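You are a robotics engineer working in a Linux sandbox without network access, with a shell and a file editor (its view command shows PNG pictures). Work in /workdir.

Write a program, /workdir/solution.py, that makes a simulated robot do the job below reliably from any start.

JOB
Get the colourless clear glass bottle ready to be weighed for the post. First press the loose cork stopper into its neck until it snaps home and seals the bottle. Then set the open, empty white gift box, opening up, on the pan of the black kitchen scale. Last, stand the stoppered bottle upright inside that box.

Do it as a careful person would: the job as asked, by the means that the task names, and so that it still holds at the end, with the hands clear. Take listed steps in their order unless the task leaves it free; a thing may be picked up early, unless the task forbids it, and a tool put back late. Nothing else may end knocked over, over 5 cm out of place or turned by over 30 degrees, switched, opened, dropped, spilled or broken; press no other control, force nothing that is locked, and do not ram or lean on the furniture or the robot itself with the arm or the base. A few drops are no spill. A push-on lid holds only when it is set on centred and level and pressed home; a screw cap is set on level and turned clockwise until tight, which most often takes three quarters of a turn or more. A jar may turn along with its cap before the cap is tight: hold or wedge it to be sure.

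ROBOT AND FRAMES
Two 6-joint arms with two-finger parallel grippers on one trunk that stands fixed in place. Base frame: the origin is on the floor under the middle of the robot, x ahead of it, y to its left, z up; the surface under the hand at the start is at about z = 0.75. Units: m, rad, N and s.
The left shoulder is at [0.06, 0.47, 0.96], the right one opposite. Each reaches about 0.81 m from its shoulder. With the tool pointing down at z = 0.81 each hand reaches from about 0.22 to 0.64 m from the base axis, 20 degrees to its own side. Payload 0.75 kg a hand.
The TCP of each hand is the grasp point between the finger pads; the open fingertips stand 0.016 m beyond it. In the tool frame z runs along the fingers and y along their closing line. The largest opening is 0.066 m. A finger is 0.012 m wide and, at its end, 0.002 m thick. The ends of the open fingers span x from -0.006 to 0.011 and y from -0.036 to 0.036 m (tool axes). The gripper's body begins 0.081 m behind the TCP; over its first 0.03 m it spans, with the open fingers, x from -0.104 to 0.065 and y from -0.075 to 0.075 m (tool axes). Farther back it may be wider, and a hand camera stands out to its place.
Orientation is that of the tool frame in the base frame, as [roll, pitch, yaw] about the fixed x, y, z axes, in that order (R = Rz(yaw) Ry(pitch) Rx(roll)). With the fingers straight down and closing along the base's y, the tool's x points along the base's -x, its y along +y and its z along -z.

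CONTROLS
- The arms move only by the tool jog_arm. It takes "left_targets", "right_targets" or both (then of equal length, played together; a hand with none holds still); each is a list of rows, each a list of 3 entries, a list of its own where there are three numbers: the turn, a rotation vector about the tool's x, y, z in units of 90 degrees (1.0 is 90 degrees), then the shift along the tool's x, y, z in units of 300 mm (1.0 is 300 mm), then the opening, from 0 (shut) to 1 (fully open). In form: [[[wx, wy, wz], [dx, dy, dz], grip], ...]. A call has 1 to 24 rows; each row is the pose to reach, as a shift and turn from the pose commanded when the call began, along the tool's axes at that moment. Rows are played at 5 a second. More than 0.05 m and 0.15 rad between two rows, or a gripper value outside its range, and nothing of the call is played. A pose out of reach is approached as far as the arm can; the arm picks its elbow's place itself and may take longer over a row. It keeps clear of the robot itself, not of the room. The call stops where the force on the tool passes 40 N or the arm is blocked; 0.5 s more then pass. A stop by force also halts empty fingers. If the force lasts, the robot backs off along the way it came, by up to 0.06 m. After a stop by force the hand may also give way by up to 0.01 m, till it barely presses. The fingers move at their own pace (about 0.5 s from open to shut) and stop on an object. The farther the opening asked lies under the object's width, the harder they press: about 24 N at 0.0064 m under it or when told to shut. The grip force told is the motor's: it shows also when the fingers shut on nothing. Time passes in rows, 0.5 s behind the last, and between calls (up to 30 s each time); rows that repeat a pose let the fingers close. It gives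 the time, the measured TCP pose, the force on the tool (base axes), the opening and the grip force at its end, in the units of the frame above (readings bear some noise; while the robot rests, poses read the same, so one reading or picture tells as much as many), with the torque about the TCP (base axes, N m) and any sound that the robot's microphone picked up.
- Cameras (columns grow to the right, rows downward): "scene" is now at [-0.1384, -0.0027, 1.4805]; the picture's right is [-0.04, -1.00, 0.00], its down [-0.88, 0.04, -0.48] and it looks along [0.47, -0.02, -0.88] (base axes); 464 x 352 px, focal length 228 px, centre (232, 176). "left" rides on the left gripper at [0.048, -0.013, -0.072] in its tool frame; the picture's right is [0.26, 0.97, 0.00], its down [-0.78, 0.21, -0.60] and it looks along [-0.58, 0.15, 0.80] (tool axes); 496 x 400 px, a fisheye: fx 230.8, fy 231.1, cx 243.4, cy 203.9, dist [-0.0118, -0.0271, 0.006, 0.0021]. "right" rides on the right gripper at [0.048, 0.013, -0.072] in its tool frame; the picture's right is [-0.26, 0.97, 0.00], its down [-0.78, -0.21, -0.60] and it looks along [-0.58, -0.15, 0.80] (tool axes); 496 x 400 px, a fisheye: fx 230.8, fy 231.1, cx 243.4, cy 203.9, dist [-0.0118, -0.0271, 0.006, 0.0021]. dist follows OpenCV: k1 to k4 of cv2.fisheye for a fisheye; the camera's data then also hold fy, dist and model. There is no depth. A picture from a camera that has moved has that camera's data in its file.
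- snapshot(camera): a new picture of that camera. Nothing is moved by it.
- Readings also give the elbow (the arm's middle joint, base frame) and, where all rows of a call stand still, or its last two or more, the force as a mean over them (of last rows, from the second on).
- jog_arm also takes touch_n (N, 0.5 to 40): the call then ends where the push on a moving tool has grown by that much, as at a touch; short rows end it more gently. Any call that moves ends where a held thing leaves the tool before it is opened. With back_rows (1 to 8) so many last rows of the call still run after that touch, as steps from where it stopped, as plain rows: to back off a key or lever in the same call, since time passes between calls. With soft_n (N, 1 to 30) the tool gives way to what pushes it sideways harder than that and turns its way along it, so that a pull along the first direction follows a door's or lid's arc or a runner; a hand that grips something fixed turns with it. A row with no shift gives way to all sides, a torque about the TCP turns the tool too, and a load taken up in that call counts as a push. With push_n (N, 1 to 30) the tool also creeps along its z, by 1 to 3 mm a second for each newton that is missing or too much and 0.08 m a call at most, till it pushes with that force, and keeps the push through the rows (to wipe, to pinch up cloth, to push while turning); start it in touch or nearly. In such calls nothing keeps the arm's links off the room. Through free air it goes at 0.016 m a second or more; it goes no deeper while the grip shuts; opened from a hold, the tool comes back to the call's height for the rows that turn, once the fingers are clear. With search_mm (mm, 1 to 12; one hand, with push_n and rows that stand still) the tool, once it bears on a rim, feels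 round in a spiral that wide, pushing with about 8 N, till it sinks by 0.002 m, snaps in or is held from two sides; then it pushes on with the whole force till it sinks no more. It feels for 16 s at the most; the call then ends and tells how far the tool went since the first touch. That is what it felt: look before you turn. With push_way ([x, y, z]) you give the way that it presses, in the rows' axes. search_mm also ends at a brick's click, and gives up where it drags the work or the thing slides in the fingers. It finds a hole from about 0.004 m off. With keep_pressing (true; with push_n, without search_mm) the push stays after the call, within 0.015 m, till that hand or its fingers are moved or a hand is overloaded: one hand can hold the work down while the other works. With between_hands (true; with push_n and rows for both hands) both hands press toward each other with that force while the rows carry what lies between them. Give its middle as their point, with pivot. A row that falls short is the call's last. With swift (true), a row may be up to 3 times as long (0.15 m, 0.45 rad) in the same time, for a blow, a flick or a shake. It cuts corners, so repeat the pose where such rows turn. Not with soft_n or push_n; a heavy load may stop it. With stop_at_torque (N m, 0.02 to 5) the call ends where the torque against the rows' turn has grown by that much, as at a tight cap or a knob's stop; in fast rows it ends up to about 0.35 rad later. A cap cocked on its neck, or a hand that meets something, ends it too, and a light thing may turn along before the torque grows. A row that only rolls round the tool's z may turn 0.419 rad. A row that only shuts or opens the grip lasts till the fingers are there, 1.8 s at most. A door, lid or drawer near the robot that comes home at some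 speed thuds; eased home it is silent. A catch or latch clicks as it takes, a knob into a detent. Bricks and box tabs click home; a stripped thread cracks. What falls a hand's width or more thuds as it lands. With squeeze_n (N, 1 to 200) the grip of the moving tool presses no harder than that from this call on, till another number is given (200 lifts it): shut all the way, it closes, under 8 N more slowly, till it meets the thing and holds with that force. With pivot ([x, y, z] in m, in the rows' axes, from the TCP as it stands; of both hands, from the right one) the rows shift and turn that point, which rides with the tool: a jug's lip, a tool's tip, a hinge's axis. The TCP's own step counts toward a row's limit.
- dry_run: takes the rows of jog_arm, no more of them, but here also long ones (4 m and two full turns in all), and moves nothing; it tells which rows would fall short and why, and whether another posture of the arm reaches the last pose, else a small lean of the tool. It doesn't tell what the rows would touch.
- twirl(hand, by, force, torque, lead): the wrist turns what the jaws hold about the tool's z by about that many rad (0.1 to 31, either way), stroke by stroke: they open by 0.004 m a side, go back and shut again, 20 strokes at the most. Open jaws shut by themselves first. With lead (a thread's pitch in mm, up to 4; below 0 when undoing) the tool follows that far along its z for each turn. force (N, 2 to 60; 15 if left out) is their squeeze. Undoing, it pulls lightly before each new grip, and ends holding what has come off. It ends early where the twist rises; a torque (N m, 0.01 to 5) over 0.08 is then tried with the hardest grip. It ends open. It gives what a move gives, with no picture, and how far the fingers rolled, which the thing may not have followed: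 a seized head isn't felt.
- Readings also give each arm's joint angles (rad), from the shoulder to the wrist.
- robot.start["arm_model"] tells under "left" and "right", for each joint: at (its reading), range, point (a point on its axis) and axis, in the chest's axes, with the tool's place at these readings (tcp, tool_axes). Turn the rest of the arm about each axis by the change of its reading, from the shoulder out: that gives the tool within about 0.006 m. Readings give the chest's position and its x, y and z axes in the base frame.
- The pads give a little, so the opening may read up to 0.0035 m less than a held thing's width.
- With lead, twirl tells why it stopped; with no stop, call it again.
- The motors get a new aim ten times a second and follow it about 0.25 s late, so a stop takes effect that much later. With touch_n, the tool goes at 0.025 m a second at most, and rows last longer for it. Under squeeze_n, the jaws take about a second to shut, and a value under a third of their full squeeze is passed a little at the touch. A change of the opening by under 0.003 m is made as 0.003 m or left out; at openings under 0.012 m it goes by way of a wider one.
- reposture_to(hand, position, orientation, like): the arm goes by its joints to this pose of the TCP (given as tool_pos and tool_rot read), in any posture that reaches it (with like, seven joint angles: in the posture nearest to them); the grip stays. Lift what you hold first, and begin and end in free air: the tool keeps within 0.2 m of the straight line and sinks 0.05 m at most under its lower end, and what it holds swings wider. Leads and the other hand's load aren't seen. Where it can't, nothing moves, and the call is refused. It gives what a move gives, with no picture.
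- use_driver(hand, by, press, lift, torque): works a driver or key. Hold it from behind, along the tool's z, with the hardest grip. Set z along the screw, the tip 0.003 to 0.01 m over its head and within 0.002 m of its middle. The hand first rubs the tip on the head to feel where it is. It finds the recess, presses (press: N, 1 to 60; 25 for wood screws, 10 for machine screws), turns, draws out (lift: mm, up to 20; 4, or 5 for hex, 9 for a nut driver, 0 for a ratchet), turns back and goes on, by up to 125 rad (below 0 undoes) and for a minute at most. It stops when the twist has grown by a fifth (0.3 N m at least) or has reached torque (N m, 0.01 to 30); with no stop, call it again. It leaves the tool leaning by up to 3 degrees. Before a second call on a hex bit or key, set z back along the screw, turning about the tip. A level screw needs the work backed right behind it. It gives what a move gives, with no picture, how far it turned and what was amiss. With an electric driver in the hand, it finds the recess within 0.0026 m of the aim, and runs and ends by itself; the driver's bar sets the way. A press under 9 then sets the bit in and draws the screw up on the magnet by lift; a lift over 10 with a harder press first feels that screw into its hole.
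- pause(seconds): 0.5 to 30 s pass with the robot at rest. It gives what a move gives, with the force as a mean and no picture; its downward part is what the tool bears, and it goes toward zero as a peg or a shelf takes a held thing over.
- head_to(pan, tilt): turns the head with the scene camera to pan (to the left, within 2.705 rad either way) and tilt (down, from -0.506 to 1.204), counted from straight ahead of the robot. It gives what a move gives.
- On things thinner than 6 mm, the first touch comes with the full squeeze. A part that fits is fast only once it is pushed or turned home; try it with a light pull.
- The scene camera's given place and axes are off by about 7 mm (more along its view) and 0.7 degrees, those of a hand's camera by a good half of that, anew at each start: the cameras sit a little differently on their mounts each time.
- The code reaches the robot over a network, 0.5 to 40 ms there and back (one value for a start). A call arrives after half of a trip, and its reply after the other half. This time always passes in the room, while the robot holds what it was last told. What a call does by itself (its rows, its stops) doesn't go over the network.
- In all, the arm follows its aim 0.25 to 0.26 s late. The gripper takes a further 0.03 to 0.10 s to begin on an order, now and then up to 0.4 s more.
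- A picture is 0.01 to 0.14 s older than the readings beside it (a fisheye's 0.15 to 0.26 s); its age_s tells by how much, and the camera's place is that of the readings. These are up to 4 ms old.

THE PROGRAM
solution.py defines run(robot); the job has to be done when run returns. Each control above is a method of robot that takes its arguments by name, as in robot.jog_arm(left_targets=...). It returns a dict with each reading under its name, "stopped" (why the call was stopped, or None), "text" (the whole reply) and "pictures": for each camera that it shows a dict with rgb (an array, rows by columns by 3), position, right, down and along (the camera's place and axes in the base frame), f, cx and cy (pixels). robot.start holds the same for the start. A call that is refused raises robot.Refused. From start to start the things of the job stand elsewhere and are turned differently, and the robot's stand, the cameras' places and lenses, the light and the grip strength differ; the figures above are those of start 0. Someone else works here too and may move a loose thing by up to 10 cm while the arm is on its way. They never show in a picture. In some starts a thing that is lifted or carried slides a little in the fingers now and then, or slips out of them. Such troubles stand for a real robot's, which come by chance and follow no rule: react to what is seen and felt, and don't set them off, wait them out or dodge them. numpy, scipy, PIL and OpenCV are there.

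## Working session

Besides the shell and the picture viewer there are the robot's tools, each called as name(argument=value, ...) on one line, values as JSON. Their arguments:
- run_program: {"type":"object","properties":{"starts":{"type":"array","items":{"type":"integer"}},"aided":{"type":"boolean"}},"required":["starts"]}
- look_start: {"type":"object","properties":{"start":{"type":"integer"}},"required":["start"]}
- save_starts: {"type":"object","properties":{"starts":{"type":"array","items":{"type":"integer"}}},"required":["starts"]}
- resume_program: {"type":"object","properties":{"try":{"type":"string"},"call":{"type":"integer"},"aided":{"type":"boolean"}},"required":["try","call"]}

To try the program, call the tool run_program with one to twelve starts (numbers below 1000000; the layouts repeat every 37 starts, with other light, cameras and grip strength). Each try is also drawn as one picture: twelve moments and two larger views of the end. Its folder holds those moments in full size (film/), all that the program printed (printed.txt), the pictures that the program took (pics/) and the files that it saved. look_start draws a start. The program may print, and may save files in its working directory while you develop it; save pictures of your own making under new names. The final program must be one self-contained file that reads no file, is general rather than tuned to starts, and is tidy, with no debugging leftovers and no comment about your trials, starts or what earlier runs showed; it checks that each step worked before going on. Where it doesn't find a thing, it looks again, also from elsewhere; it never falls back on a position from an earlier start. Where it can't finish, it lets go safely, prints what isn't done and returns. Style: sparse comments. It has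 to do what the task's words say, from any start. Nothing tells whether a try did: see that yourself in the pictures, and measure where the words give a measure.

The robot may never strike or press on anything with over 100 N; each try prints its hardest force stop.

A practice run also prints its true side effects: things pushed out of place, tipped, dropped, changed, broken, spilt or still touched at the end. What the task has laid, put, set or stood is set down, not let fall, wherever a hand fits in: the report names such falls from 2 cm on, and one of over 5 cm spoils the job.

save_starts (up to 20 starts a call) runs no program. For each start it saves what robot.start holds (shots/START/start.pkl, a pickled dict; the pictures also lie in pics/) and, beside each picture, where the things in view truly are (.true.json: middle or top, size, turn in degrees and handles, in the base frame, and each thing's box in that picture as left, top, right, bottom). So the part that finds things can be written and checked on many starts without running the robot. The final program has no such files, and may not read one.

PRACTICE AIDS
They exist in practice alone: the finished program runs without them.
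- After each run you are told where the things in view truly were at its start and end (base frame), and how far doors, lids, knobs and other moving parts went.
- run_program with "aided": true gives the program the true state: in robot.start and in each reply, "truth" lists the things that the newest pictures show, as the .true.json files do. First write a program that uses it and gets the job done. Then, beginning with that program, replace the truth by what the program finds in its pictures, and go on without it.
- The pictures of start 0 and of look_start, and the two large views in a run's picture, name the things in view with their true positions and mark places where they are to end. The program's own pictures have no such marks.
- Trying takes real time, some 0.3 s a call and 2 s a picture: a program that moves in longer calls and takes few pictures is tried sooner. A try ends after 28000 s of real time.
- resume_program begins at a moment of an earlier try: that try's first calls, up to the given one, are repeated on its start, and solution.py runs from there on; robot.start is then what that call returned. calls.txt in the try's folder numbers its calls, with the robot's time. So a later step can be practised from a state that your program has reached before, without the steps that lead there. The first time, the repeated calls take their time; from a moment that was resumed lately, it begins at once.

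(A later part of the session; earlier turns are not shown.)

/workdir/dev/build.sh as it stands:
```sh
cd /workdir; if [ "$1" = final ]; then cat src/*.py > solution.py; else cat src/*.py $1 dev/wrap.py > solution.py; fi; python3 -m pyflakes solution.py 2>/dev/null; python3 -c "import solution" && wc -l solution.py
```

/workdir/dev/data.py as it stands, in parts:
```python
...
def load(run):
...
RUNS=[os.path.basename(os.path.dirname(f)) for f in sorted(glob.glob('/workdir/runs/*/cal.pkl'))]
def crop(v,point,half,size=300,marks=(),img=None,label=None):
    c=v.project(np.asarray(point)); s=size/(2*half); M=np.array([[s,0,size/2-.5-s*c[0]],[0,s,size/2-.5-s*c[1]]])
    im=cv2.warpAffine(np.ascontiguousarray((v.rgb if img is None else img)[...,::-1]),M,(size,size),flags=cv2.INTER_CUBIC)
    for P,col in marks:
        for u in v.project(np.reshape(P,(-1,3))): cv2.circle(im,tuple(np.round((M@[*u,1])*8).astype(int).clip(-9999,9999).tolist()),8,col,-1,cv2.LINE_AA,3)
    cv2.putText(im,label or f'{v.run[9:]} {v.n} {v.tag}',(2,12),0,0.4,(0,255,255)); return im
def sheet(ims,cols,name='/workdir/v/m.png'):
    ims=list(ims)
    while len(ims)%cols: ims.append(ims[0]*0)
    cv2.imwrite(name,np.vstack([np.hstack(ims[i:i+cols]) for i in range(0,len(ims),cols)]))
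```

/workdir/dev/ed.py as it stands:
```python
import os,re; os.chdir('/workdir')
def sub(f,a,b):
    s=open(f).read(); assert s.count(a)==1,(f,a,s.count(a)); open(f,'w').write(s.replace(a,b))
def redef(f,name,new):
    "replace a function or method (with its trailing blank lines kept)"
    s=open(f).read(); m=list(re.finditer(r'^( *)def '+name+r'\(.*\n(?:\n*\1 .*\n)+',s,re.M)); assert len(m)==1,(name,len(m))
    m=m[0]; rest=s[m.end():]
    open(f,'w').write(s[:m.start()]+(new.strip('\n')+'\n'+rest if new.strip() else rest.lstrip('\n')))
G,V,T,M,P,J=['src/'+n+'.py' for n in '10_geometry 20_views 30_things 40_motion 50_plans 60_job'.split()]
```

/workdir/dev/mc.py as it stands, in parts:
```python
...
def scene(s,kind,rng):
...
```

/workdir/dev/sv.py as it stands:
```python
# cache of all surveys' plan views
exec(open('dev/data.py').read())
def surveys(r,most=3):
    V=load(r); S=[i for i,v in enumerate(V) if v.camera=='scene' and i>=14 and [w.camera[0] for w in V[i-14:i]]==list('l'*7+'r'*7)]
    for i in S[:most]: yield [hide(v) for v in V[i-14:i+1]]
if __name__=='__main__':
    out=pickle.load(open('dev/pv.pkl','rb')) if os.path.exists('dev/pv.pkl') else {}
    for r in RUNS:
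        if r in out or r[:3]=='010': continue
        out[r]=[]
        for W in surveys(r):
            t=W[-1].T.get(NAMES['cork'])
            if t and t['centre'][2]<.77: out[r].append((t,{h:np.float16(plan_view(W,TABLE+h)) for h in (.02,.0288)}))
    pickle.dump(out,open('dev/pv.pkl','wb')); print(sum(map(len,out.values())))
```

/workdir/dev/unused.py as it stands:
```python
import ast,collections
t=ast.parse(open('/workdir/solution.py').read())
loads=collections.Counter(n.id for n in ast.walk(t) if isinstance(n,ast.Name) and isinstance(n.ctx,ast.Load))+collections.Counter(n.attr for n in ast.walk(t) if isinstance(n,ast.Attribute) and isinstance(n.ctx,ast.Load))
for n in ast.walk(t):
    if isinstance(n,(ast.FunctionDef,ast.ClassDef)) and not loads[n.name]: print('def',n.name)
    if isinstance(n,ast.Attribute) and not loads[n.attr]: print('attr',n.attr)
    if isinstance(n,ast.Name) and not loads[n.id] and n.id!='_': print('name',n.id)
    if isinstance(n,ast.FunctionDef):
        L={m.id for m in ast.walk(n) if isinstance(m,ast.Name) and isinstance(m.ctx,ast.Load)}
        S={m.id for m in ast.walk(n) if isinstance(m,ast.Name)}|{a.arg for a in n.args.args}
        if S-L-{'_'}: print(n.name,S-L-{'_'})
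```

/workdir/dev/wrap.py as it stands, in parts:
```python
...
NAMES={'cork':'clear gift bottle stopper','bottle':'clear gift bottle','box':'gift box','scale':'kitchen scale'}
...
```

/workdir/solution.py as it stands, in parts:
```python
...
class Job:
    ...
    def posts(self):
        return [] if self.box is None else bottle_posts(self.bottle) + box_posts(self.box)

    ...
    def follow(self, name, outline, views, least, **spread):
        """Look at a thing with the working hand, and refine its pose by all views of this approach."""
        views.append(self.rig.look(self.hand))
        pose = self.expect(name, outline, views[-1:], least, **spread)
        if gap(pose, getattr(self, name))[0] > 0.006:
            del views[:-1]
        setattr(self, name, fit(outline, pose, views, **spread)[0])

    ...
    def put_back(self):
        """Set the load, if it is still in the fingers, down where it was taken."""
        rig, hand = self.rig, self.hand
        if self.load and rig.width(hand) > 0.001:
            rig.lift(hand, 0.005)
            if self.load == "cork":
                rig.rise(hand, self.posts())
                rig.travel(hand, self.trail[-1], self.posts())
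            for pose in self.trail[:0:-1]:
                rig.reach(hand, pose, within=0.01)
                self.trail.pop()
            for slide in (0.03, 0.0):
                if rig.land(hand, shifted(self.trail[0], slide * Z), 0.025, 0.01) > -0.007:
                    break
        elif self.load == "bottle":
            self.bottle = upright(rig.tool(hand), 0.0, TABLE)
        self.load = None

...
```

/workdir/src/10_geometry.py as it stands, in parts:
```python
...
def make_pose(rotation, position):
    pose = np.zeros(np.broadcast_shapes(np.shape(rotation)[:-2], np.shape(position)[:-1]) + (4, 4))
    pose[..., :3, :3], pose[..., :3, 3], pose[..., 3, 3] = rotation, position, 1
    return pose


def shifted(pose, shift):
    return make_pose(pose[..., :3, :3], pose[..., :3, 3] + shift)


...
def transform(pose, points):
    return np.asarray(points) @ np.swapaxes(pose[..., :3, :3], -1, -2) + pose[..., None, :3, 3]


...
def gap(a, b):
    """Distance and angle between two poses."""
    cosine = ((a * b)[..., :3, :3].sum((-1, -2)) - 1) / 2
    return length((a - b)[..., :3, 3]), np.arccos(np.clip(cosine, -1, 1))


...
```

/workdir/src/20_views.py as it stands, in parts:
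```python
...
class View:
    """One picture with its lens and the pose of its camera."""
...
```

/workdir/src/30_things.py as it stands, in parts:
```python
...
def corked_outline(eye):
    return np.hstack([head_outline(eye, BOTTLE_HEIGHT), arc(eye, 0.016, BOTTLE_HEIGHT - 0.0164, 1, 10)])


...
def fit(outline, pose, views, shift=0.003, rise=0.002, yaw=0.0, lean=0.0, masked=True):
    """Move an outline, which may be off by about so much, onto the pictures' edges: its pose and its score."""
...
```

run_program(starts=[41,48,52,47], aided=true)

```text
start 41: the program ran to its end; ended at 754 s after 601 calls; force stops 0; side effects: none; picture: runs/026_start41/film.png
truly, at the start (base frame, m): clear gift bottle middle [0.258, 0.101, 0.888], turned -66.0 degrees; gift box middle [0.46, 0.093, 0.776], turned 9.0 degrees; kitchen scale pan top [0.318, -0.13, 0.768], turned -90.0 degrees; gift box top [0.46, 0.093, 0.754], turned 9.0 degrees; kitchen scale middle [0.3, -0.13, 0.759], turned -90.0 degrees; kitchen scale tare button middle [0.214, -0.185, 0.769], slid to -0.0 (shut 0.0, open 0.002); clear gift bottle stopper middle [0.27, 0.17, 0.764], turned -90.0 degrees; dial middle [0.56, 0.205, 0.798], turned to 0.0 degrees (shut 0.0, open 355.0)
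truly, at the end (base frame, m): clear gift bottle middle [0.319, -0.127, 0.91], turned -83.0 degrees; gift box middle [0.32, -0.131, 0.794], turned 90.0 degrees; kitchen scale pan top [0.318, -0.13, 0.768], turned -90.0 degrees; gift box top [0.32, -0.131, 0.772], turned 90.0 degrees; clear gift bottle stopper middle [0.319, -0.127, 1.047], turned -65.0 degrees; silver rhinestone strip middle [0.502, -0.37, 0.751], its own corners [[0.396, -0.333, 0.751], [0.392, -0.348, 0.751], [0.611, -0.399, 0.751], [0.615, -0.384, 0.751]], 100% lying open; sponge middle [0.55, 0.35, 0.766]; dial middle [0.56, 0.205, 0.798], turned to 0.0 degrees (shut 0.0, open 355.0); kitchen timer middle [0.56, 0.205, 0.767], turned -80.0 degrees; gold bottle middle [0.648, -0.272, 0.782], turned -90.0 degrees; kitchen scale tare button middle [0.214, -0.185, 0.769], slid to -0.0 (shut 0.0, open 0.002); kitchen scale middle [0.3, -0.13, 0.759], turned -90.0 degrees
truly, parts that move: kitchen scale tare button slides from 0 (shut) to 2 (open) mm: -0 at the start, -0 to -0 on the way, -0 at the end; dial turns from 0 (shut) to 355 (open) degrees: 0 at the start, 0 to 0 on the way, 0 at the end
Looking again: HOOK cork.
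Looking again: HOOK box.
Looking again: HOOK bottle.
Done: the corked bottle stands in the box on the scale.

start 48: the program ran to its end; ended at 769 s after 611 calls; force stops 1, the hardest at 40 N; side effects: none; picture: runs/026_start48/film.png
truly, at the start (base frame, m): clear gift bottle middle [0.437, 0.136, 0.888], turned 171.0 degrees; gift box middle [0.505, 0.03, 0.776], turned -170.0 degrees; kitchen scale pan top [0.418, -0.13, 0.768], turned -90.0 degrees; gift box top [0.505, 0.03, 0.754], turned -170.0 degrees; clear gift bottle stopper middle [0.37, 0.17, 0.764], turned -90.0 degrees; kitchen scale tare button middle [0.314, -0.185, 0.769], slid to -0.0 (shut 0.0, open 0.002); kitchen scale middle [0.4, -0.13, 0.759], turned -90.0 degrees
truly, at the end (base frame, m): clear gift bottle middle [0.42, -0.132, 0.91], turned 174.0 degrees; gift box middle [0.419, -0.132, 0.794], turned 180.0 degrees; kitchen scale pan top [0.418, -0.13, 0.768], turned -90.0 degrees; gift box top [0.419, -0.132, 0.772], turned 180.0 degrees; clear gift bottle stopper middle [0.42, -0.132, 1.047], turned -114.0 degrees; kitchen scale tare button middle [0.314, -0.185, 0.769], slid to -0.0 (shut 0.0, open 0.002); silver rhinestone strip middle [0.602, -0.37, 0.751], its own corners [[0.496, -0.334, 0.751], [0.492, -0.348, 0.751], [0.711, -0.399, 0.751], [0.715, -0.384, 0.751]], 100% lying open; kitchen scale middle [0.4, -0.13, 0.759], turned -90.0 degrees; sponge middle [0.65, 0.35, 0.766]; dial middle [0.66, 0.205, 0.798], turned to 0.0 degrees (shut 0.0, open 355.0)
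truly, parts that move: kitchen scale tare button slides from 0 (shut) to 2 (open) mm: -0 at the start, -0 to -0 on the way, -0 at the end; dial turns from 0 (shut) to 355 (open) degrees: 0 at the start, 0 to 0 on the way, 0 at the end
Looking again: HOOK cork.
Looking again: HOOK box.
Looking again: HOOK bottle.
Done: the corked bottle stands in the box on the scale.

start 52: the program ran to its end; ended at 735 s after 597 calls; force stops 0; side effects: none; picture: runs/026_start52/film.png
truly, at the start (base frame, m): clear gift bottle middle [0.235, 0.073, 0.888], turned -165.0 degrees; gift box middle [0.464, 0.123, 0.776], turned 45.0 degrees; kitchen scale pan top [0.368, -0.08, 0.768], turned -90.0 degrees; gift box top [0.464, 0.123, 0.754], turned 45.0 degrees; clear gift bottle stopper middle [0.32, 0.22, 0.764], turned -90.0 degrees; dial middle [0.61, 0.255, 0.798], turned to 0.0 degrees (shut 0.0, open 355.0)
truly, at the end (base frame, m): clear gift bottle middle [0.375, -0.082, 0.91], turned 178.0 degrees; gift box middle [0.37, -0.079, 0.794], turned 90.0 degrees; kitchen scale pan top [0.368, -0.08, 0.768], turned -90.0 degrees; gift box top [0.37, -0.079, 0.772], turned 90.0 degrees; clear gift bottle stopper middle [0.375, -0.082, 1.047], turned -74.0 degrees; dial middle [0.61, 0.255, 0.798], turned to 0.0 degrees (shut 0.0, open 355.0); silver rhinestone strip middle [0.552, -0.32, 0.751], its own corners [[0.446, -0.283, 0.751], [0.442, -0.298, 0.751], [0.661, -0.349, 0.751], [0.665, -0.334, 0.751]], 100% lying open; sponge middle [0.6, 0.4, 0.766]; kitchen timer middle [0.61, 0.255, 0.767], turned -80.0 degrees; kitchen scale tare button middle [0.264, -0.135, 0.769], slid to -0.0 (shut 0.0, open 0.002)
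truly, parts that move: dial turns from 0 (shut) to 355 (open) degrees: 0 at the start, 0 to 0 on the way, 0 at the end; kitchen scale tare button slides from 0 (shut) to 2 (open) mm: -0 at the start, -0 to -0 on the way, -0 at the end
Looking again: HOOK cork.
Looking again: HOOK box.
Looking again: HOOK bottle.
Done: the corked bottle stands in the box on the scale.

start 47: the program ran to its end; ended at 804 s after 638 calls; force stops 0; side effects: none; picture: runs/026_start47/film.png
truly, at the start (base frame, m): clear gift bottle middle [0.388, 0.091, 0.888], turned 170.0 degrees; gift box middle [0.505, 0.087, 0.776], turned 8.0 degrees; kitchen scale pan top [0.368, -0.13, 0.768], turned -90.0 degrees; clear gift bottle stopper middle [0.32, 0.17, 0.764], turned -90.0 degrees; kitchen scale tare button middle [0.264, -0.185, 0.769], slid to -0.0 (shut 0.0, open 0.002); kitchen scale middle [0.35, -0.13, 0.759], turned -90.0 degrees
truly, at the end (base frame, m): clear gift bottle middle [0.37, -0.128, 0.91], turned 179.0 degrees; gift box middle [0.369, -0.13, 0.794], turned 0.0 degrees; kitchen scale pan top [0.368, -0.13, 0.768], turned -90.0 degrees; gift box top [0.369, -0.13, 0.772], turned 0.0 degrees; clear gift bottle stopper middle [0.37, -0.128, 1.047], turned -37.0 degrees; silver rhinestone strip middle [0.552, -0.37, 0.751], its own corners [[0.446, -0.333, 0.751], [0.442, -0.348, 0.751], [0.661, -0.399, 0.751], [0.665, -0.384, 0.751]], 100% lying open; sponge middle [0.6, 0.35, 0.766]; kitchen scale tare button middle [0.264, -0.185, 0.769], slid to -0.0 (shut 0.0, open 0.002); dial middle [0.61, 0.205, 0.798], turned to 0.0 degrees (shut 0.0, open 355.0); kitchen scale middle [0.35, -0.13, 0.759], turned -90.0 degrees
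truly, parts that move: kitchen scale tare button slides from 0 (shut) to 2 (open) mm: -0 at the start, -0 to -0 on the way, -0 at the end; dial turns from 0 (shut) to 355 (open) degrees: 0 at the start, 0 to 0 on the way, 0 at the end
Looking again: HOOK cork.
Looking again: the bottle is not where it was.
Looking again: HOOK box.
Looking again: HOOK bottle.
Done: the corked bottle stands in the box on the scale.
```

```bash
cd /workdir; for s in 41 48 52 47; do echo == $s; grep "found cork \[" runs/026_start$s/dev.txt | cut -c1-100;  awk '/HOOK b/{f=1} f&&/ sink /{print} /look_around/{f=0}' runs/026_start$s/dev.txt | cut -c1-100; done; grep -B6 -A3 "TROUBLE the bottle" runs/026_start47/dev.txt | cut -c1-150; grep "found bottle" runs/026_start47/dev.txt; grep -B3 "TROUBLE stopped" runs/026_start48/dev.txt | cut -c1-130
```

```text
== 41
[51] found cork [0.2683, 0.1691, 0.7491] 0 [0.27, 0.17, 0.764]
[177] found cork [0.2721, 0.1696, 0.7512] 0 [0.273, 0.17, 0.765]
[316] sink r [0.4051, 0.0881, 0.8153] ld [-1, 0, -3] F [-14, -16, 4] 0.0023 0.0326
[326] sink r [0.406, 0.0905, 0.7963] ld [-2, -3, -11] F [-12, -14, 7] 0.0023 0.0229
[473] sink r [0.2575, 0.1034, 1.0139] ld [-1, 2, 0] F [-2, -10, -4] 0.0308 0.0373
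[487] sink r [0.257, 0.103, 0.9975] ld [0, 2, -7] F [0, 1, 6] 0.0308 0.0233
== 48
[51] found cork [0.3746, 0.1676, 0.7508] 0 [0.37, 0.17, 0.764]
[177] found cork [0.3753, 0.1656, 0.7512] 0 [0.37, 0.168, 0.765]
[330] sink r [0.4551, 0.0186, 0.8112] ld [0, -2, -4] F [-15, -13, 2] 0.0026 0.0317
[339] sink r [0.4565, 0.0211, 0.7917] ld [-1, -5, -12] F [-17, -14, 9] 0.0026 0.023
[488] sink l [0.4445, 0.1259, 1.0164] ld [0, -1, 9] F [-1, 0, 2] 0.0282 0.0326
[497] sink l [0.4435, 0.1262, 0.9985] ld [1, -2, 1] F [-6, 4, 6] 0.0282 0.0206
== 52
[51] found cork [0.3137, 0.2219, 0.7504] 0 [0.32, 0.22, 0.764]
[175] found cork [0.3141, 0.2222, 0.7509] 0 [0.32, 0.22, 0.765]
[312] sink r [0.4801, 0.0798, 0.8139] ld [-1, 4, 6] F [-13, -17, 4] 0.0023 0.0367
[320] sink r [0.4859, 0.0838, 0.7974] ld [-4, -3, -11] F [-9, -9, 11] 0.0024 0.025
[475] sink r [0.234, 0.0796, 1.0164] ld [2, 1, 10] F [-3, -4, 0] 0.0294 0.0335
[485] sink r [0.229, 0.0786, 0.9975] ld [1, 1, 2] F [-5, -12, 2] 0.0294 0.022
== 47
[51] found cork [0.3158, 0.1688, 0.7509] 0 [0.32, 0.17, 0.764]
[174] found cork [0.3172, 0.1674, 0.7508] 0 [0.321, 0.169, 0.765]
[359] sink l [0.5384, 0.1064, 0.8197] ld [0, 0, -4] F [-5, 3, 5] 0.0026 0.0318
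[371] sink l [0.5443, 0.1046, 0.7996] ld [-4, 3, -14] F [-4, 4, 10] 0.0026 0.022
[516] sink r [0.3835, 0.0976, 1.017] ld [0, 1, 0] F [-3, -4, 0] 0.0272 0.0381
[528] sink r [0.3844, 0.0966, 0.9987] ld [0, 0, -5] F [-2, -2, 4] 0.0272 0.0236
[225] TRY True
[227] grip l [0.381, 0.0915, 1.0506] ld [1, -1, 1] F [-4, 4, -4] 0.0381 
[229] grip l [0.3797, 0.0933, 1.0644] ld [-1, 1, 12] F [5, -8, -3] 0.0659 
[230] == press_cork 315
[230] plan press left 10
[233] corked expect l s=0.47 [0.3851, 0.088, 0.7522] d [1.8, -1.5, 3.0] 0 [0.388, 0.091, 0.888] 0
[233] TROUBLE the bottle is not where it was
[233] == withdraw 0
[233] == put_back 0
[235] grip l [0.3841, 0.0894, 1.1168] ld [1, -2, -3] F [-12, 15, -10] 0.0659 
[51] found bottle [0.3833, 0.09, 0.7505] 0 [0.388, 0.091, 0.888]
[174] found bottle [0.3833, 0.0893, 0.7502] 0 [0.388, 0.091, 0.888]
[283] found bottle [0.3839, 0.0894, 0.7501] 0 [0.388, 0.091, 0.888]
[423] found bottle [0.3839, 0.0896, 0.7504] 0 [0.388, 0.091, 0.888]
[581] found bottle [0.3864, 0.0909, 0.7502] 0 [0.391, 0.093, 0.888]
[467] == put_back 0
[471] reach l [0.4237, -0.1407, 1.1204] ld [0, 1, 5] F [-2, 3, 2] 0.0282 
[472] >> ['stopped in row 4 (left hand): the force on the tool passed its limit at 40 N (the readings are from after the stop); th
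[473] TROUBLE stopped in row 4 (left hand): the force on the tool passed its limit at 40 N (the readings are from after the stop)
```

```bash
cd /workdir && awk '/TROUBLE the bottle/{f=1} f&&/== press_cork/{g=1} g{print} g&&/snap/{exit}' runs/026_start47/dev.txt | cut -c1-110 | head -16; cat > dev/pc.py <<'E'
from sv import *
out=pickle.load(open('dev/pc.pkl','rb')) if os.path.exists('dev/pc.pkl') else {}
for r in RUNS:
    if r in out or r<'012': continue
    s=open(f'runs/{r}/dev.txt').read(); m=re.search(r'plan press.*\n\[(\d+)\] corked expect . s=(\S+) (\[.*?\]) d (\[.*?\])',s)
    if not m: out[r]=None; continue
    v=[v for v in load(r) if v.n==int(m[1])][0]; out[r]=(v.__dict__,np.array(eval(m[3]))-np.array(eval(m[4]))/1e3)
pickle.dump(out,open('dev/pc.pkl','wb')); ims=[]
for r,o in out.items():
    if not o: continue
    v=View.__new__(View); v.__dict__=o[0]; B=make_pose(np.eye(3),o[1]); t=v.T[NAMES['cork']]
    a,sa=fit(corked_outline,B,[v],rise=.004); b,sb=fit(corked_outline,shifted(B,.005*Z),[v],rise=.006)
    if sa<.85 or sb<.85 or t['centre'][2]>1.028 or gap(a,b)[0]>.002:
        print(r,t['centre'][2],t['tilt'],'%.2f'%sa,(a-B)[:3,3]*1e3,'%.2f'%sb,(b-B)[:3,3]*1e3)
        ims.append(crop(v,B[:3,3]+.28*Z,45,160,[(transform(b,corked_outline((np.linalg.inv(b)@v.pose)[:3,3])[0]),(0,255,0))]))
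sheet(ims[:24],8)
E
python3 dev/pc.py
```

```text
[283] == press_cork 0
[283] plan press left 10
[287] corked expect l s=0.76 [0.3858, 0.0873, 0.7595] d [2.0, -2.1, 9.4] 0 [0.388, 0.091, 0.888] 0
[287] corked follow l s=0.79 [0.3855, 0.0876, 0.7601] d [-0.3, 0.3, 0.5] 0 [0.388, 0.091, 0.888] 0
[290] corked expect l s=0.96 [0.3849, 0.0886, 0.7611] d [-0.6, 1.1, 1.0] 0 [0.388, 0.091, 0.888] 0
[290] corked follow ll s=0.84 [0.3847, 0.0886, 0.7615] d [-0.1, -0.0, 0.4] 0 [0.388, 0.091, 0.888] 0
[291] grip l [0.3858, 0.0856, 1.0879] ld [1, -2, -3] F [-15, 17, -11] 0.0122 
[295] settle l [0.3842, 0.0888, 1.073] ld [0, -2, -7] F [2, -2, 7] 0.0122 
[296] bend l [0.3841, 0.0882, 1.0689] ld [0, -1, -6] F [-5, 6, -1] 0.0122 
[297] bend l [0.3844, 0.0882, 1.0666] ld [0, -1, -6] F [-4, 5, 0] 0.0122 
[298] bend l [0.3844, 0.0879, 1.064] ld [0, 0, -7] F [-1, 2, 2] 0.0122 
[299] bend l [0.3841, 0.0886, 1.0612] ld [1, 0, -7] F [1, -1, 6] 0.0122 
[300] bend l [0.3845, 0.0883, 1.0582] ld [1, 0, -7] F [-1, -1, 5] 0.0122 
[301] bend l [0.3846, 0.0886, 1.0577] ld [1, 0, -11] F [-13, 13, -1] 0.0122 
[302] bend l [0.3853, 0.0885, 1.0575] ld [1, 0, -16] F [1, -3, 15] 0.0122 
[303] bend l [0.3849, 0.0885, 1.0573] ld [1, 0, -21] F [8, -10, 26] 0.0122 
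012_start10 1.032 1 0.91 [-0.   0.1  8.7] 0.94 [-0.4  0.2  9. ]
012_start25 1.031 1 1.21 [0.2 0.6 8.7] 1.23 [0.2 0.6 8.7]
017_start23 1.033 1 1.09 [-0.6  0.7 10. ] 1.11 [-0.7  0.7 10.5]
017_start24 1.032 1 1.10 [-0.3  0.2  8.8] 1.12 [-0.2  0.   8.7]
017_start27 1.035 3 1.04 [ 0.3 -0.9 10.6] 1.07 [-0.  -0.1 11.6]
017_start28 1.033 1 1.18 [-1.   0.5 10.3] 1.21 [-1.   0.4 10.3]
017_start32 1.034 1 1.08 [-1.   0.9 10.7] 1.11 [-0.9  0.9 10.7]
018_start18 1.036 33 0.48 [ 8.4 -4.7  3.4] 0.56 [ 5.7 -8.6 11.7]
019_start20 1.033 0 1.19 [-0.7  0.4 11.3] 1.23 [-0.7  0.5 11.4]
019_start46 1.033 1 0.87 [-0.9  0.4  9. ] 0.89 [-0.9  0.4  9.1]
020_start16 1.035 2 1.04 [ 0.5 -2.3  9.9] 1.07 [ 0.3 -2.1 10.3]
020_start28 1.032 1 1.16 [-0.4  0.2  9.1] 1.19 [-0.4  0.2  9.1]
022_start60 1.033 1 1.08 [-0.4  0.6  9.8] 1.11 [-0.4  0.7  9.8]
022_start62 1.032 1 1.31 [0.2 0.8 9. ] 1.33 [0.2 0.8 9.1]
022_start64 1.036 2 1.01 [ 0.2 -0.6 12.2] 1.05 [ 0.2 -0.7 12.1]
022_start65 1.035 1 0.97 [ 0.1  0.3 11.8] 1.01 [-1.1  1.7 13.9]
023_start61 1.037 3 0.99 [ 2.  -1.5 10.4] 1.02 [ 1.9 -1.4 10.6]
023_start69 1.036 2 1.00 [ 0.1 -0.2 11.2] 1.03 [-0.   0.1 11.6]
023_start75 1.037 3 0.96 [ 2.8 -2.2  8.7] 0.98 [ 2.7 -2.1  8.9]
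024_start81 1.031 1 0.86 [-0.2  0.5  8. ] 0.88 [-0.2  0.5  8.2]
024_start84 1.038 23 0.88 [-2.7  2.  -8.5] 0.77 [  5.4  -4.5 -22. ]
024_start90 1.037 3 0.96 [-0.  -0.8 12.8] 1.01 [-0.2 -0.6 13.2]
024_start91 1.034 1 1.27 [-0.5  1.1 11. ] 1.31 [-0.6  1.2 11.1]
025_start84 1.037 3 0.76 [ 2.  -1.5 10.4] 0.79 [ 1.8 -1.4 10.7]
025_start98 1.037 3 1.04 [ 1.1 -1.2 12.3] 1.08 [ 1.1 -1.1 12.5]
025_start99 1.035 2 0.95 [ 0.8 -1.   9.2] 0.98 [ 0.6 -0.9  9.3]
026_start47 1.037 3 0.47 [ 1.9 -1.6  2.8] 0.75 [ 2.1 -1.7 11.4]
026_start48 1.037 3 0.59 [ 0.8 -0.7  4.5] 0.98 [ 0.9 -0.8 11.9]
```

```bash
cd /workdir && cat > dev/pc2.py <<'E'
from sv import *
out=pickle.load(open('dev/pc.pkl','rb')); n=0
for r,o in out.items():
    if not o: continue
    v=View.__new__(View); v.__dict__=o[0]; B=make_pose(np.eye(3),o[1]); t=v.T[NAMES['cork']]; n+=1
    a,sa=fit(corked_outline,B,[v],rise=.008); b,sb=fit(corked_outline,shifted(B,.005*Z),[v],rise=.006)
    if sa<.8 or gap(a,b)[0]>.002: print(r,t['centre'][2],t['tilt'],'%.2f'%sa,(a-B)[:3,3]*1e3,'%.2f'%sb,(b-B)[:3,3]*1e3)
print(n)
E
python3 dev/pc2.py; cat > /tmp/e.py <<'E'
exec(open('/workdir/dev/ed.py').read())
sub(J,'''self.posts())
        self.follow("bottle", corked_outline, views, 0.55, rise=0.004)''','''self.posts())
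        self.follow("bottle", corked_outline, views, 0.55, rise=0.008)''')
E
python3 /tmp/e.py; sh dev/build.sh final; python3 dev/unused.py | grep -v __init__; awk 'length>120' solution.py; grep -n "#\|open(\|truth\|print" solution.py
```

```text
018_start18 1.036 33 0.56 [ 5.6 -8.6 11.9] 0.56 [ 5.7 -8.6 11.7]
025_start84 1.037 3 0.79 [ 1.6 -1.3 11. ] 0.79 [ 1.8 -1.4 10.7]
026_start47 1.037 3 0.74 [ 2.  -1.6 11.5] 0.75 [ 2.1 -1.7 11.4]
92
1417 solution.py
def run
23:HOP = np.array([0.014, -0.045, -0.02])  # rad; frees the three big joints from their friction
24:CREEP = np.array([-0.0013, -0.0005, 0])  # m, outward and sideways; how far the tool runs on after a hop
25:BOTTLE_SAG = 0.018  # rad at the shoulder for each metre of lever
38:# x, y, z, heading, tilt and roll of the left hand, mirrored for the right; the last is the parking pose.
48:# Geometry. A pose is a 4x4 matrix in the base frame; most functions also take stacks of them.
169:# Pictures and self-calibration.
337:# Outlines. Each gives, for an eye in the thing's frame, points on the edges that it sees and their directions.
461:# Finding things: likely places in a plan view that all pictures vote on, each tried with the thing's outline.
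608:# Clearance. An arm is a set of balls; an obstacle is a post (x, y, radius, top).
890:# Choice of hand and grasp. A thing's pose has its origin under its middle; a grasp is the tool's pose in that frame.
891:# Where there is no plan, the answer is None.
1290:        deepest = 0.009 + max(0.0, self.bottle[2, 3] - TABLE)  # a loose cork may stand proud
1394:                print(f"Looking again: {trouble}.")
1415:        print("Not done: " + "; ".join(job.undone()) + ".")
1417:        print("Done: the corked bottle stands in the box on the scale.")
```

run_program(starts=[100,101,102,103,104,105,106,107,108,109,110,111])

```text
start 100: the program ran to its end; ended at 445 s after 348 calls; force stops 0; side effects: none; picture: runs/027_start100/film.png
truly, at the start (base frame, m): clear gift bottle middle [0.355, 0.07, 0.888], turned -48.0 degrees; gift box middle [0.536, 0.194, 0.776], turned -106.0 degrees; kitchen scale pan top [0.418, -0.08, 0.768], turned -90.0 degrees; gift box top [0.536, 0.194, 0.754], turned -106.0 degrees; clear gift bottle stopper middle [0.37, 0.22, 0.764], turned -90.0 degrees
truly, at the end (base frame, m): clear gift bottle middle [0.424, -0.079, 0.91], turned -92.0 degrees; gift box middle [0.42, -0.078, 0.794], turned 180.0 degrees; kitchen scale pan top [0.418, -0.08, 0.768], turned -90.0 degrees; gift box top [0.42, -0.078, 0.772], turned 180.0 degrees; clear gift bottle stopper middle [0.424, -0.079, 1.047], turned -92.0 degrees; silver rhinestone strip middle [0.602, -0.32, 0.751], its own corners [[0.496, -0.283, 0.751], [0.492, -0.298, 0.751], [0.711, -0.349, 0.751], [0.715, -0.334, 0.751]], 100% lying open; kitchen scale tare button middle [0.314, -0.135, 0.769], slid to -0.0 (shut 0.0, open 0.002);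 dial middle [0.66, 0.255, 0.798], turned to 0.0 degrees (shut 0.0, open 355.0); sponge middle [0.65, 0.4, 0.766]
truly, parts that move: dial turns from 0 (shut) to 355 (open) degrees: 0 at the start, 0 to 0 on the way, 0 at the end; kitchen scale tare button slides from 0 (shut) to 2 (open) mm: -0 at the start, -0 to -0 on the way, -0 at the end
Looking again: the box is not where it was.
Done: the corked bottle stands in the box on the scale.

start 101: the program ran to its end; ended at 283 s after 239 calls; force stops 0; side effects: none; picture: runs/027_start101/film.png
truly, at the start (base frame, m): clear gift bottle middle [0.233, 0.087, 0.888], turned 7.0 degrees; gift box middle [0.412, 0.092, 0.776], turned 155.0 degrees; kitchen scale pan top [0.318, -0.08, 0.768], turned -90.0 degrees; gift box top [0.412, 0.092, 0.754], turned 155.0 degrees; kitchen scale middle [0.3, -0.08, 0.759], turned -90.0 degrees; clear gift bottle stopper middle [0.27, 0.22, 0.764], turned -90.0 degrees; kitchen scale tare button middle [0.214, -0.135, 0.769], slid to -0.0 (shut 0.0, open 0.002); dial middle [0.56, 0.255, 0.798], turned to 0.0 degrees (shut 0.0, open 355.0); kitchen timer middle [0.56, 0.255, 0.767], turned -80.0 degrees
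truly, at the end (base frame, m): clear gift bottle middle [0.314, -0.075, 0.91], turned 2.0 degrees; gift box middle [0.314, -0.077, 0.794], turned 179.0 degrees; kitchen scale pan top [0.318, -0.08, 0.768], turned -90.0 degrees; gift box top [0.314, -0.077, 0.772], turned 179.0 degrees; clear gift bottle stopper middle [0.314, -0.075, 1.047], turned -16.0 degrees; dial middle [0.56, 0.255, 0.798], turned to 0.0 degrees (shut 0.0, open 355.0); silver rhinestone strip middle [0.502, -0.32, 0.751], its own corners [[0.396, -0.283, 0.751], [0.392, -0.298, 0.751], [0.611, -0.349, 0.751], [0.615, -0.334, 0.751]], 100% lying open; sponge middle [0.55, 0.4, 0.766]; kitchen timer middle [0.56, 0.255, 0.767], turned -80.0 degrees; gold bottle middle [0.648, -0.222, 0.782], turned -90.0 degrees
truly, parts that move: kitchen scale tare button slides from 0 (shut) to 2 (open) mm: -0 at the start, -0 to -0 on the way, -0 at the end; dial turns from 0 (shut) to 355 (open) degrees: 0 at the start, 0 to 0 on the way, 0 at the end
Done: the corked bottle stands in the box on the scale.

start 102: the program ran to its end; ended at 295 s after 247 calls; force stops 0; side effects: none; picture: runs/027_start102/film.png
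truly, at the start (base frame, m): clear gift bottle middle [0.314, 0.077, 0.888], turned 96.0 degrees; gift box middle [0.516, 0.04, 0.776], turned 76.0 degrees; kitchen scale pan top [0.418, -0.13, 0.768], turned -90.0 degrees; gift box top [0.516, 0.04, 0.754], turned 76.0 degrees; kitchen scale tare button middle [0.314, -0.185, 0.769], slid to -0.0 (shut 0.0, open 0.002); clear gift bottle stopper middle [0.37, 0.17, 0.764], turned -90.0 degrees; kitchen scale middle [0.4, -0.13, 0.759], turned -90.0 degrees
truly, at the end (base frame, m): clear gift bottle middle [0.419, -0.131, 0.91], turned 89.0 degrees; gift box middle [0.419, -0.133, 0.794], turned 89.0 degrees; kitchen scale pan top [0.418, -0.13, 0.768], turned -90.0 degrees; gift box top [0.419, -0.133, 0.772], turned 89.0 degrees; clear gift bottle stopper middle [0.419, -0.131, 1.047], turned -73.0 degrees; kitchen scale tare button middle [0.314, -0.185, 0.769], slid to -0.0 (shut 0.0, open 0.002); silver rhinestone strip middle [0.602, -0.37, 0.751], its own corners [[0.496, -0.334, 0.751], [0.492, -0.348, 0.751], [0.711, -0.399, 0.751], [0.715, -0.384, 0.751]], 100% lying open; kitchen scale middle [0.4, -0.13, 0.759], turned -90.0 degrees; sponge middle [0.65, 0.35, 0.766]
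truly, parts that move: kitchen scale tare button slides from 0 (shut) to 2 (open) mm: -0 at the start, -0 to -0 on the way, -0 at the end; dial turns from 0 (shut) to 355 (open) degrees: 0 at the start, 0 to 0 on the way, 0 at the end
Done: the corked bottle stands in the box on the scale.

start 103: the program ran to its end; ended at 500 s after 423 calls; force stops 0; side effects: none; picture: runs/027_start103/film.png
truly, at the start (base frame, m): clear gift bottle middle [0.352, 0.152, 0.888], turned 162.0 degrees; gift box middle [0.463, 0.14, 0.776], turned 174.0 degrees; kitchen scale pan top [0.368, -0.08, 0.768], turned -90.0 degrees; gift box top [0.463, 0.14, 0.754], turned 174.0 degrees; clear gift bottle stopper middle [0.32, 0.22, 0.764], turned -90.0 degrees; dial middle [0.61, 0.255, 0.798], turned to 0.0 degrees (shut 0.0, open 355.0); sponge middle [0.6, 0.4, 0.766]
truly, at the end (base frame, m): clear gift bottle middle [0.371, -0.084, 0.91], turned -177.0 degrees; gift box middle [0.37, -0.082, 0.794], turned -180.0 degrees; kitchen scale pan top [0.368, -0.08, 0.768], turned -90.0 degrees; gift box top [0.37, -0.082, 0.772], turned -180.0 degrees; clear gift bottle stopper middle [0.371, -0.084, 1.047], turned -33.0 degrees; dial middle [0.61, 0.255, 0.798], turned to 0.0 degrees (shut 0.0, open 355.0); silver rhinestone strip middle [0.552, -0.32, 0.751], its own corners [[0.446, -0.283, 0.751], [0.442, -0.298, 0.751], [0.661, -0.349, 0.751], [0.665, -0.334, 0.751]], 100% lying open; sponge middle [0.6, 0.4, 0.766]; kitchen timer middle [0.61, 0.255, 0.767], turned -80.0 degrees; kitchen scale tare button middle [0.264, -0.135, 0.769], slid to -0.0 (shut 0.0, open 0.002)
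truly, parts that move: dial turns from 0 (shut) to 355 (open) degrees: 0 at the start, 0 to 0 on the way, 0 at the end; kitchen scale tare button slides from 0 (shut) to 2 (open) mm: -0 at the start, -0 to -0 on the way, -0 at the end
Looking again: the cork does not sit well in the fingers.
Done: the corked bottle stands in the box on the scale.

start 104: the program ran to its end; ended at 295 s after 247 calls; force stops 0; side effects: none; picture: runs/027_start104/film.png
truly, at the start (base frame, m): clear gift bottle middle [0.245, 0.174, 0.888], turned 23.0 degrees; gift box middle [0.476, 0.05, 0.776], turned 78.0 degrees; kitchen scale pan top [0.368, -0.13, 0.768], turned -90.0 degrees; gift box top [0.476, 0.05, 0.754], turned 78.0 degrees; clear gift bottle stopper middle [0.32, 0.17, 0.764], turned -90.0 degrees
truly, at the end (base frame, m): clear gift bottle middle [0.374, -0.137, 0.91], turned 1.0 degrees; gift box middle [0.37, -0.134, 0.794], turned 89.0 degrees; kitchen scale pan top [0.368, -0.13, 0.768], turned -90.0 degrees; gift box top [0.37, -0.134, 0.772], turned 89.0 degrees; clear gift bottle stopper middle [0.374, -0.137, 1.047], turned 0.0 degrees; silver rhinestone strip middle [0.552, -0.37, 0.751], its own corners [[0.446, -0.333, 0.751], [0.442, -0.348, 0.751], [0.661, -0.399, 0.751], [0.665, -0.384, 0.751]], 100% lying open; kitchen scale tare button middle [0.264, -0.185, 0.769], slid to -0.0 (shut 0.0, open 0.002); sponge middle [0.6, 0.35, 0.766]; dial middle [0.61, 0.205, 0.798], turned to 0.0 degrees (shut 0.0, open 355.0); kitchen scale middle [0.35, -0.13, 0.759], turned -90.0 degrees
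truly, parts that move: dial turns from 0 (shut) to 355 (open) degrees: 0 at the start, 0 to 0 on the way, 0 at the end; kitchen scale tare button slides from 0 (shut) to 2 (open) mm: -0 at the start, -0 to -0 on the way, -0 at the end
Done: the corked bottle stands in the box on the scale.

start 105: the program ran to its end; ended at 399 s after 319 calls; force stops 0; side effects: none; picture: runs/027_start105/film.png
truly, at the start (base frame, m): clear gift bottle middle [0.331, 0.098, 0.888], turned 142.0 degrees; gift box middle [0.478, 0.092, 0.776], turned 59.0 degrees; kitchen scale pan top [0.368, -0.13, 0.768], turned -90.0 degrees; gift box top [0.478, 0.092, 0.754], turned 59.0 degrees; clear gift bottle stopper middle [0.32, 0.17, 0.764], turned -90.0 degrees; kitchen scale tare button middle [0.264, -0.185, 0.769], slid to -0.0 (shut 0.0, open 0.002); kitchen scale middle [0.35, -0.13, 0.759], turned -90.0 degrees
truly, at the end (base frame, m): clear gift bottle middle [0.369, -0.126, 0.91], turned 86.0 degrees; gift box middle [0.367, -0.127, 0.794], turned 90.0 degrees; kitchen scale pan top [0.368, -0.13, 0.768], turned -90.0 degrees; gift box top [0.367, -0.127, 0.772], turned 90.0 degrees; clear gift bottle stopper middle [0.369, -0.126, 1.047], turned -111.0 degrees; silver rhinestone strip middle [0.552, -0.37, 0.751], its own corners [[0.446, -0.333, 0.751], [0.442, -0.348, 0.751], [0.661, -0.399, 0.751], [0.665, -0.384, 0.751]], 100% lying open; kitchen scale tare button middle [0.264, -0.185, 0.769], slid to -0.0 (shut 0.0, open 0.002); sponge middle [0.6, 0.35, 0.766]; dial middle [0.61, 0.205, 0.798], turned to 0.0 degrees (shut 0.0, open 355.0); kitchen scale middle [0.35, -0.13, 0.759], turned -90.0 degrees
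truly, parts that move: kitchen scale tare button slides from 0 (shut) to 2 (open) mm: -0 at the start, -0 to -0 on the way, -0 at the end; dial turns from 0 (shut) to 355 (open) degrees: 0 at the start, 0 to 0 on the way, 0 at the end
Looking again: stopped in row 6 (right hand): the held thing left the tool.
Done: the corked bottle stands in the box on the scale.

start 106: the program ran to its end; ended at 282 s after 245 calls; force stops 0; side effects: none; picture: runs/027_start106/film.png
truly, at the start (base frame, m): clear gift bottle middle [0.299, 0.009, 0.888], turned 179.0 degrees; gift box middle [0.507, -0.01, 0.776], turned -5.0 degrees; kitchen scale pan top [0.368, -0.18, 0.768], turned -90.0 degrees; gift box top [0.507, -0.01, 0.754], turned -5.0 degrees; clear gift bottle stopper middle [0.32, 0.12, 0.764], turned -90.0 degrees; kitchen scale tare button middle [0.264, -0.235, 0.769], slid to -0.0 (shut 0.0, open 0.002); kitchen scale middle [0.35, -0.18, 0.759], turned -90.0 degrees
truly, at the end (base frame, m): clear gift bottle middle [0.365, -0.177, 0.91], turned 179.0 degrees; gift box middle [0.368, -0.18, 0.794], turned 1.0 degrees; kitchen scale pan top [0.368, -0.18, 0.768], turned -90.0 degrees; gift box top [0.368, -0.18, 0.772], turned 1.0 degrees; clear gift bottle stopper middle [0.365, -0.177, 1.047], turned -109.0 degrees; kitchen scale tare button middle [0.264, -0.235, 0.769], slid to -0.0 (shut 0.0, open 0.002); kitchen scale middle [0.35, -0.18, 0.759], turned -90.0 degrees; silver rhinestone strip middle [0.552, -0.42, 0.751], its own corners [[0.446, -0.383, 0.751], [0.442, -0.398, 0.751], [0.661, -0.449, 0.751], [0.665, -0.434, 0.751]], 100% lying open; sponge middle [0.6, 0.3, 0.766]
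truly, parts that move: kitchen scale tare button slides from 0 (shut) to 2 (open) mm: -0 at the start, -0 to -0 on the way, -0 at the end; dial turns from 0 (shut) to 355 (open) degrees: 0 at the start, 0 to 0 on the way, 0 at the end
Done: the corked bottle stands in the box on the scale.

start 107: the program ran to its end; ended at 282 s after 239 calls; force stops 0; side effects: none; picture: runs/027_start107/film.png
truly, at the start (base frame, m): clear gift bottle middle [0.379, 0.057, 0.888], turned 103.0 degrees; gift box middle [0.589, -0.073, 0.776], turned -109.0 degrees; kitchen scale pan top [0.38, -0.14, 0.768], turned -135.0 degrees; gift box top [0.589, -0.073, 0.754], turned -109.0 degrees; kitchen scale tare button middle [0.268, -0.105, 0.769], slid to -0.0 (shut 0.0, open 0.002); kitchen scale middle [0.368, -0.127, 0.759], turned -135.0 degrees
truly, at the end (base frame, m): clear gift bottle middle [0.38, -0.14, 0.91], turned 45.0 degrees; gift box middle [0.385, -0.142, 0.794], turned -135.0 degrees; gift box top [0.385, -0.142, 0.772], turned -135.0 degrees; clear gift bottle stopper middle [0.38, -0.14, 1.047], turned 171.0 degrees; gold bottle middle [0.514, -0.474, 0.782], turned -135.0 degrees; silver rhinestone strip middle [0.341, -0.44, 0.751], its own corners [[0.292, -0.339, 0.751], [0.279, -0.347, 0.751], [0.398, -0.537, 0.751], [0.411, -0.53, 0.751]], 100% lying open; kitchen scale middle [0.368, -0.127, 0.759], turned -135.0 degrees
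truly, parts that move: kitchen scale tare button slides from 0 (shut) to 2 (open) mm: -0 at the start, -0 to -0 on the way, -0 at the end; dial turns from 0 (shut) to 355 (open) degrees: 0 at the start, 0 to 0 on the way, 0 at the end
Done: the corked bottle stands in the box on the scale.

start 108: the program ran to its end; ended at 436 s after 345 calls; force stops 0; side effects: none; picture: runs/027_start108/film.png
truly, at the start (base frame, m): clear gift bottle middle [0.391, 0.233, 0.888], turned -167.0 degrees; gift box middle [0.443, 0.126, 0.776], turned -91.0 degrees; kitchen scale pan top [0.368, -0.08, 0.768], turned -90.0 degrees; gift box top [0.443, 0.126, 0.754], turned -91.0 degrees; clear gift bottle stopper middle [0.32, 0.22, 0.764], turned -90.0 degrees; dial middle [0.61, 0.255, 0.798], turned to 0.0 degrees (shut 0.0, open 355.0)
truly, at the end (base frame, m): clear gift bottle middle [0.368, -0.087, 0.91], turned 177.0 degrees; gift box middle [0.369, -0.085, 0.794], turned -180.0 degrees; kitchen scale pan top [0.368, -0.08, 0.768], turned -90.0 degrees; gift box top [0.369, -0.084, 0.772], turned -180.0 degrees; clear gift bottle stopper middle [0.368, -0.087, 1.047], turned 169.0 degrees; dial middle [0.61, 0.255, 0.798], turned to 0.0 degrees (shut 0.0, open 355.0); sponge middle [0.6, 0.4, 0.766]; silver rhinestone strip middle [0.552, -0.32, 0.751], its own corners [[0.446, -0.283, 0.751], [0.442, -0.298, 0.751], [0.661, -0.349, 0.751], [0.665, -0.334, 0.751]], 100% lying open; kitchen timer middle [0.61, 0.255, 0.767], turned -80.0 degrees; kitchen scale tare button middle [0.264, -0.135, 0.769], slid to -0.0 (shut 0.0, open 0.002)
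truly, parts that move: dial turns from 0 (shut) to 355 (open) degrees: 0 at the start, 0 to 0 on the way, 0 at the end; kitchen scale tare button slides from 0 (shut) to 2 (open) mm: -0 at the start, -0 to -0 on the way, -0 at the end
Looking again: the box is not where it was.
Done: the corked bottle stands in the box on the scale.

start 109: the program ran to its end; ended at 283 s after 241 calls; force stops 0; side effects: none; picture: runs/027_start109/film.png
truly, at the start (base frame, m): clear gift bottle middle [0.256, 0.067, 0.888], turned -36.0 degrees; gift box middle [0.53, 0.141, 0.776], turned -162.0 degrees; kitchen scale pan top [0.418, -0.13, 0.768], turned -90.0 degrees; gift box top [0.53, 0.141, 0.754], turned -162.0 degrees; clear gift bottle stopper middle [0.37, 0.17, 0.764], turned -90.0 degrees; kitchen scale tare button middle [0.314, -0.185, 0.769], slid to -0.0 (shut 0.0, open 0.002); kitchen scale middle [0.4, -0.13, 0.759], turned -90.0 degrees
truly, at the end (base frame, m): clear gift bottle middle [0.421, -0.131, 0.91], turned -18.0 degrees; gift box middle [0.422, -0.135, 0.794], turned 165.0 degrees; kitchen scale pan top [0.418, -0.13, 0.768], turned -90.0 degrees; gift box top [0.422, -0.135, 0.772], turned 165.0 degrees; clear gift bottle stopper middle [0.421, -0.131, 1.047], turned -54.0 degrees; kitchen scale tare button middle [0.314, -0.185, 0.769], slid to -0.0 (shut 0.0, open 0.002); silver rhinestone strip middle [0.602, -0.37, 0.751], its own corners [[0.496, -0.334, 0.751], [0.492, -0.348, 0.751], [0.711, -0.399, 0.751], [0.715, -0.384, 0.751]], 100% lying open; kitchen scale middle [0.4, -0.13, 0.759], turned -90.0 degrees; sponge middle [0.65, 0.35, 0.766]
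truly, parts that move: kitchen scale tare button slides from 0 (shut) to 2 (open) mm: -0 at the start, -0 to -0 on the way, -0 at the end; dial turns from 0 (shut) to 355 (open) degrees: 0 at the start, 0 to 0 on the way, 0 at the end
Done: the corked bottle stands in the box on the scale.

start 110: the program ran to its end; ended at 283 s after 240 calls; force stops 0; side effects: none; picture: runs/027_start110/film.png
truly, at the start (base frame, m): clear gift bottle middle [0.442, 0.07, 0.888], turned 89.0 degrees; gift box middle [0.52, -0.04, 0.776], turned -90.0 degrees; kitchen scale pan top [0.418, -0.18, 0.768], turned -90.0 degrees; gift box top [0.52, -0.04, 0.754], turned -90.0 degrees; clear gift bottle stopper middle [0.37, 0.12, 0.764], turned -90.0 degrees; kitchen scale tare button middle [0.314, -0.235, 0.769], slid to -0.0 (shut 0.0, open 0.002); kitchen scale middle [0.4, -0.18, 0.759], turned -90.0 degrees
truly, at the end (base frame, m): clear gift bottle middle [0.42, -0.18, 0.91], turned 93.0 degrees; gift box middle [0.421, -0.181, 0.794], turned -90.0 degrees; kitchen scale pan top [0.418, -0.18, 0.768], turned -90.0 degrees; gift box top [0.421, -0.181, 0.772], turned -90.0 degrees; clear gift bottle stopper middle [0.42, -0.18, 1.047], turned -123.0 degrees; kitchen scale tare button middle [0.314, -0.235, 0.769], slid to -0.0 (shut 0.0, open 0.002); kitchen scale middle [0.4, -0.18, 0.759], turned -90.0 degrees; silver rhinestone strip middle [0.602, -0.42, 0.751], its own corners [[0.496, -0.384, 0.751], [0.492, -0.398, 0.751], [0.711, -0.449, 0.751], [0.715, -0.434, 0.751]], 100% lying open; sponge middle [0.65, 0.3, 0.766]
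truly, parts that move: kitchen scale tare button slides from 0 (shut) to 2 (open) mm: -0 at the start, -0 to -0 on the way, -0 at the end; dial turns from 0 (shut) to 355 (open) degrees: 0 at the start, 0 to 0 on the way, 0 at the end
Done: the corked bottle stands in the box on the scale.

start 111: the program ran to its end; ended at 279 s after 244 calls; force stops 0; side effects: none; picture: runs/027_start111/film.png
truly, at the start (base frame, m): clear gift bottle middle [0.271, 0.09, 0.888], turned 35.0 degrees; gift box middle [0.415, 0.035, 0.776], turned 92.0 degrees; kitchen scale pan top [0.318, -0.13, 0.768], turned -90.0 degrees; gift box top [0.415, 0.035, 0.754], turned 92.0 degrees; clear gift bottle stopper middle [0.27, 0.17, 0.764], turned -90.0 degrees; kitchen scale middle [0.3, -0.13, 0.759], turned -90.0 degrees; kitchen scale tare button middle [0.214, -0.185, 0.769], slid to -0.0 (shut 0.0, open 0.002); dial middle [0.56, 0.205, 0.798], turned to 0.0 degrees (shut 0.0, open 355.0); kitchen timer middle [0.56, 0.205, 0.767], turned -80.0 degrees
truly, at the end (base frame, m): clear gift bottle middle [0.323, -0.124, 0.91], turned -3.0 degrees; gift box middle [0.321, -0.125, 0.794], turned 89.0 degrees; kitchen scale pan top [0.318, -0.13, 0.768], turned -90.0 degrees; gift box top [0.321, -0.125, 0.772], turned 89.0 degrees; clear gift bottle stopper middle [0.323, -0.124, 1.047], turned -75.0 degrees; silver rhinestone strip middle [0.502, -0.37, 0.751], its own corners [[0.396, -0.333, 0.751], [0.392, -0.348, 0.751], [0.611, -0.399, 0.751], [0.615, -0.384, 0.751]], 100% lying open; sponge middle [0.55, 0.35, 0.766]; dial middle [0.56, 0.205, 0.798], turned to 0.0 degrees (shut 0.0, open 355.0); kitchen timer middle [0.56, 0.205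, 0.767], turned -80.0 degrees; gold bottle middle [0.648, -0.272, 0.782], turned -90.0 degrees; kitchen scale tare button middle [0.214, -0.185, 0.769], slid to -0.0 (shut 0.0, open 0.002); kitchen scale middle [0.3, -0.13, 0.759], turned -90.0 degrees
truly, parts that move: kitchen scale tare button slides from 0 (shut) to 2 (open) mm: -0 at the start, -0 to -0 on the way, -0 at the end; dial turns from 0 (shut) to 355 (open) degrees: 0 at the start, 0 to 0 on the way, 0 at the end
Done: the corked bottle stands in the box on the scale.
```

```bash
cd /workdir; cp -r src keep/src_027; cp solution.py keep/solution_027.py; ls runs/027_start105/film | tr '\n' ' '; grep -n "left the tool" runs/027_start105/calls.txt | cut -c1-200; grep -n "squeeze" runs/027_start105/calls.txt | cut -c1-120 | head -3; python3 - <<'E'
import glob,cv2,numpy as np
ims=[]
for d in sorted(glob.glob('runs/027_*')):
    f=sorted(glob.glob(d+'/pics/*scene.png'))[-1]; im=cv2.resize(cv2.imread(f)[50:230,190:340],None,fx=1.4,fy=1.4,interpolation=cv2.INTER_CUBIC); cv2.putText(im,d[-3:],(2,14),0,.5,(255,0,0)); ims.append(im)
cv2.imwrite('v/m.png',np.vstack([np.hstack(ims[:6]),np.hstack(ims[6:])]))
E
```

```text
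00_0s.png 01_24s.png 02_56s.png 03_105s.png 04_122s.png 05_151s.png 06_198s.png 07_227s.png 08_253s.png 09_314s.png 10_357s.png 11_399s.png 
```

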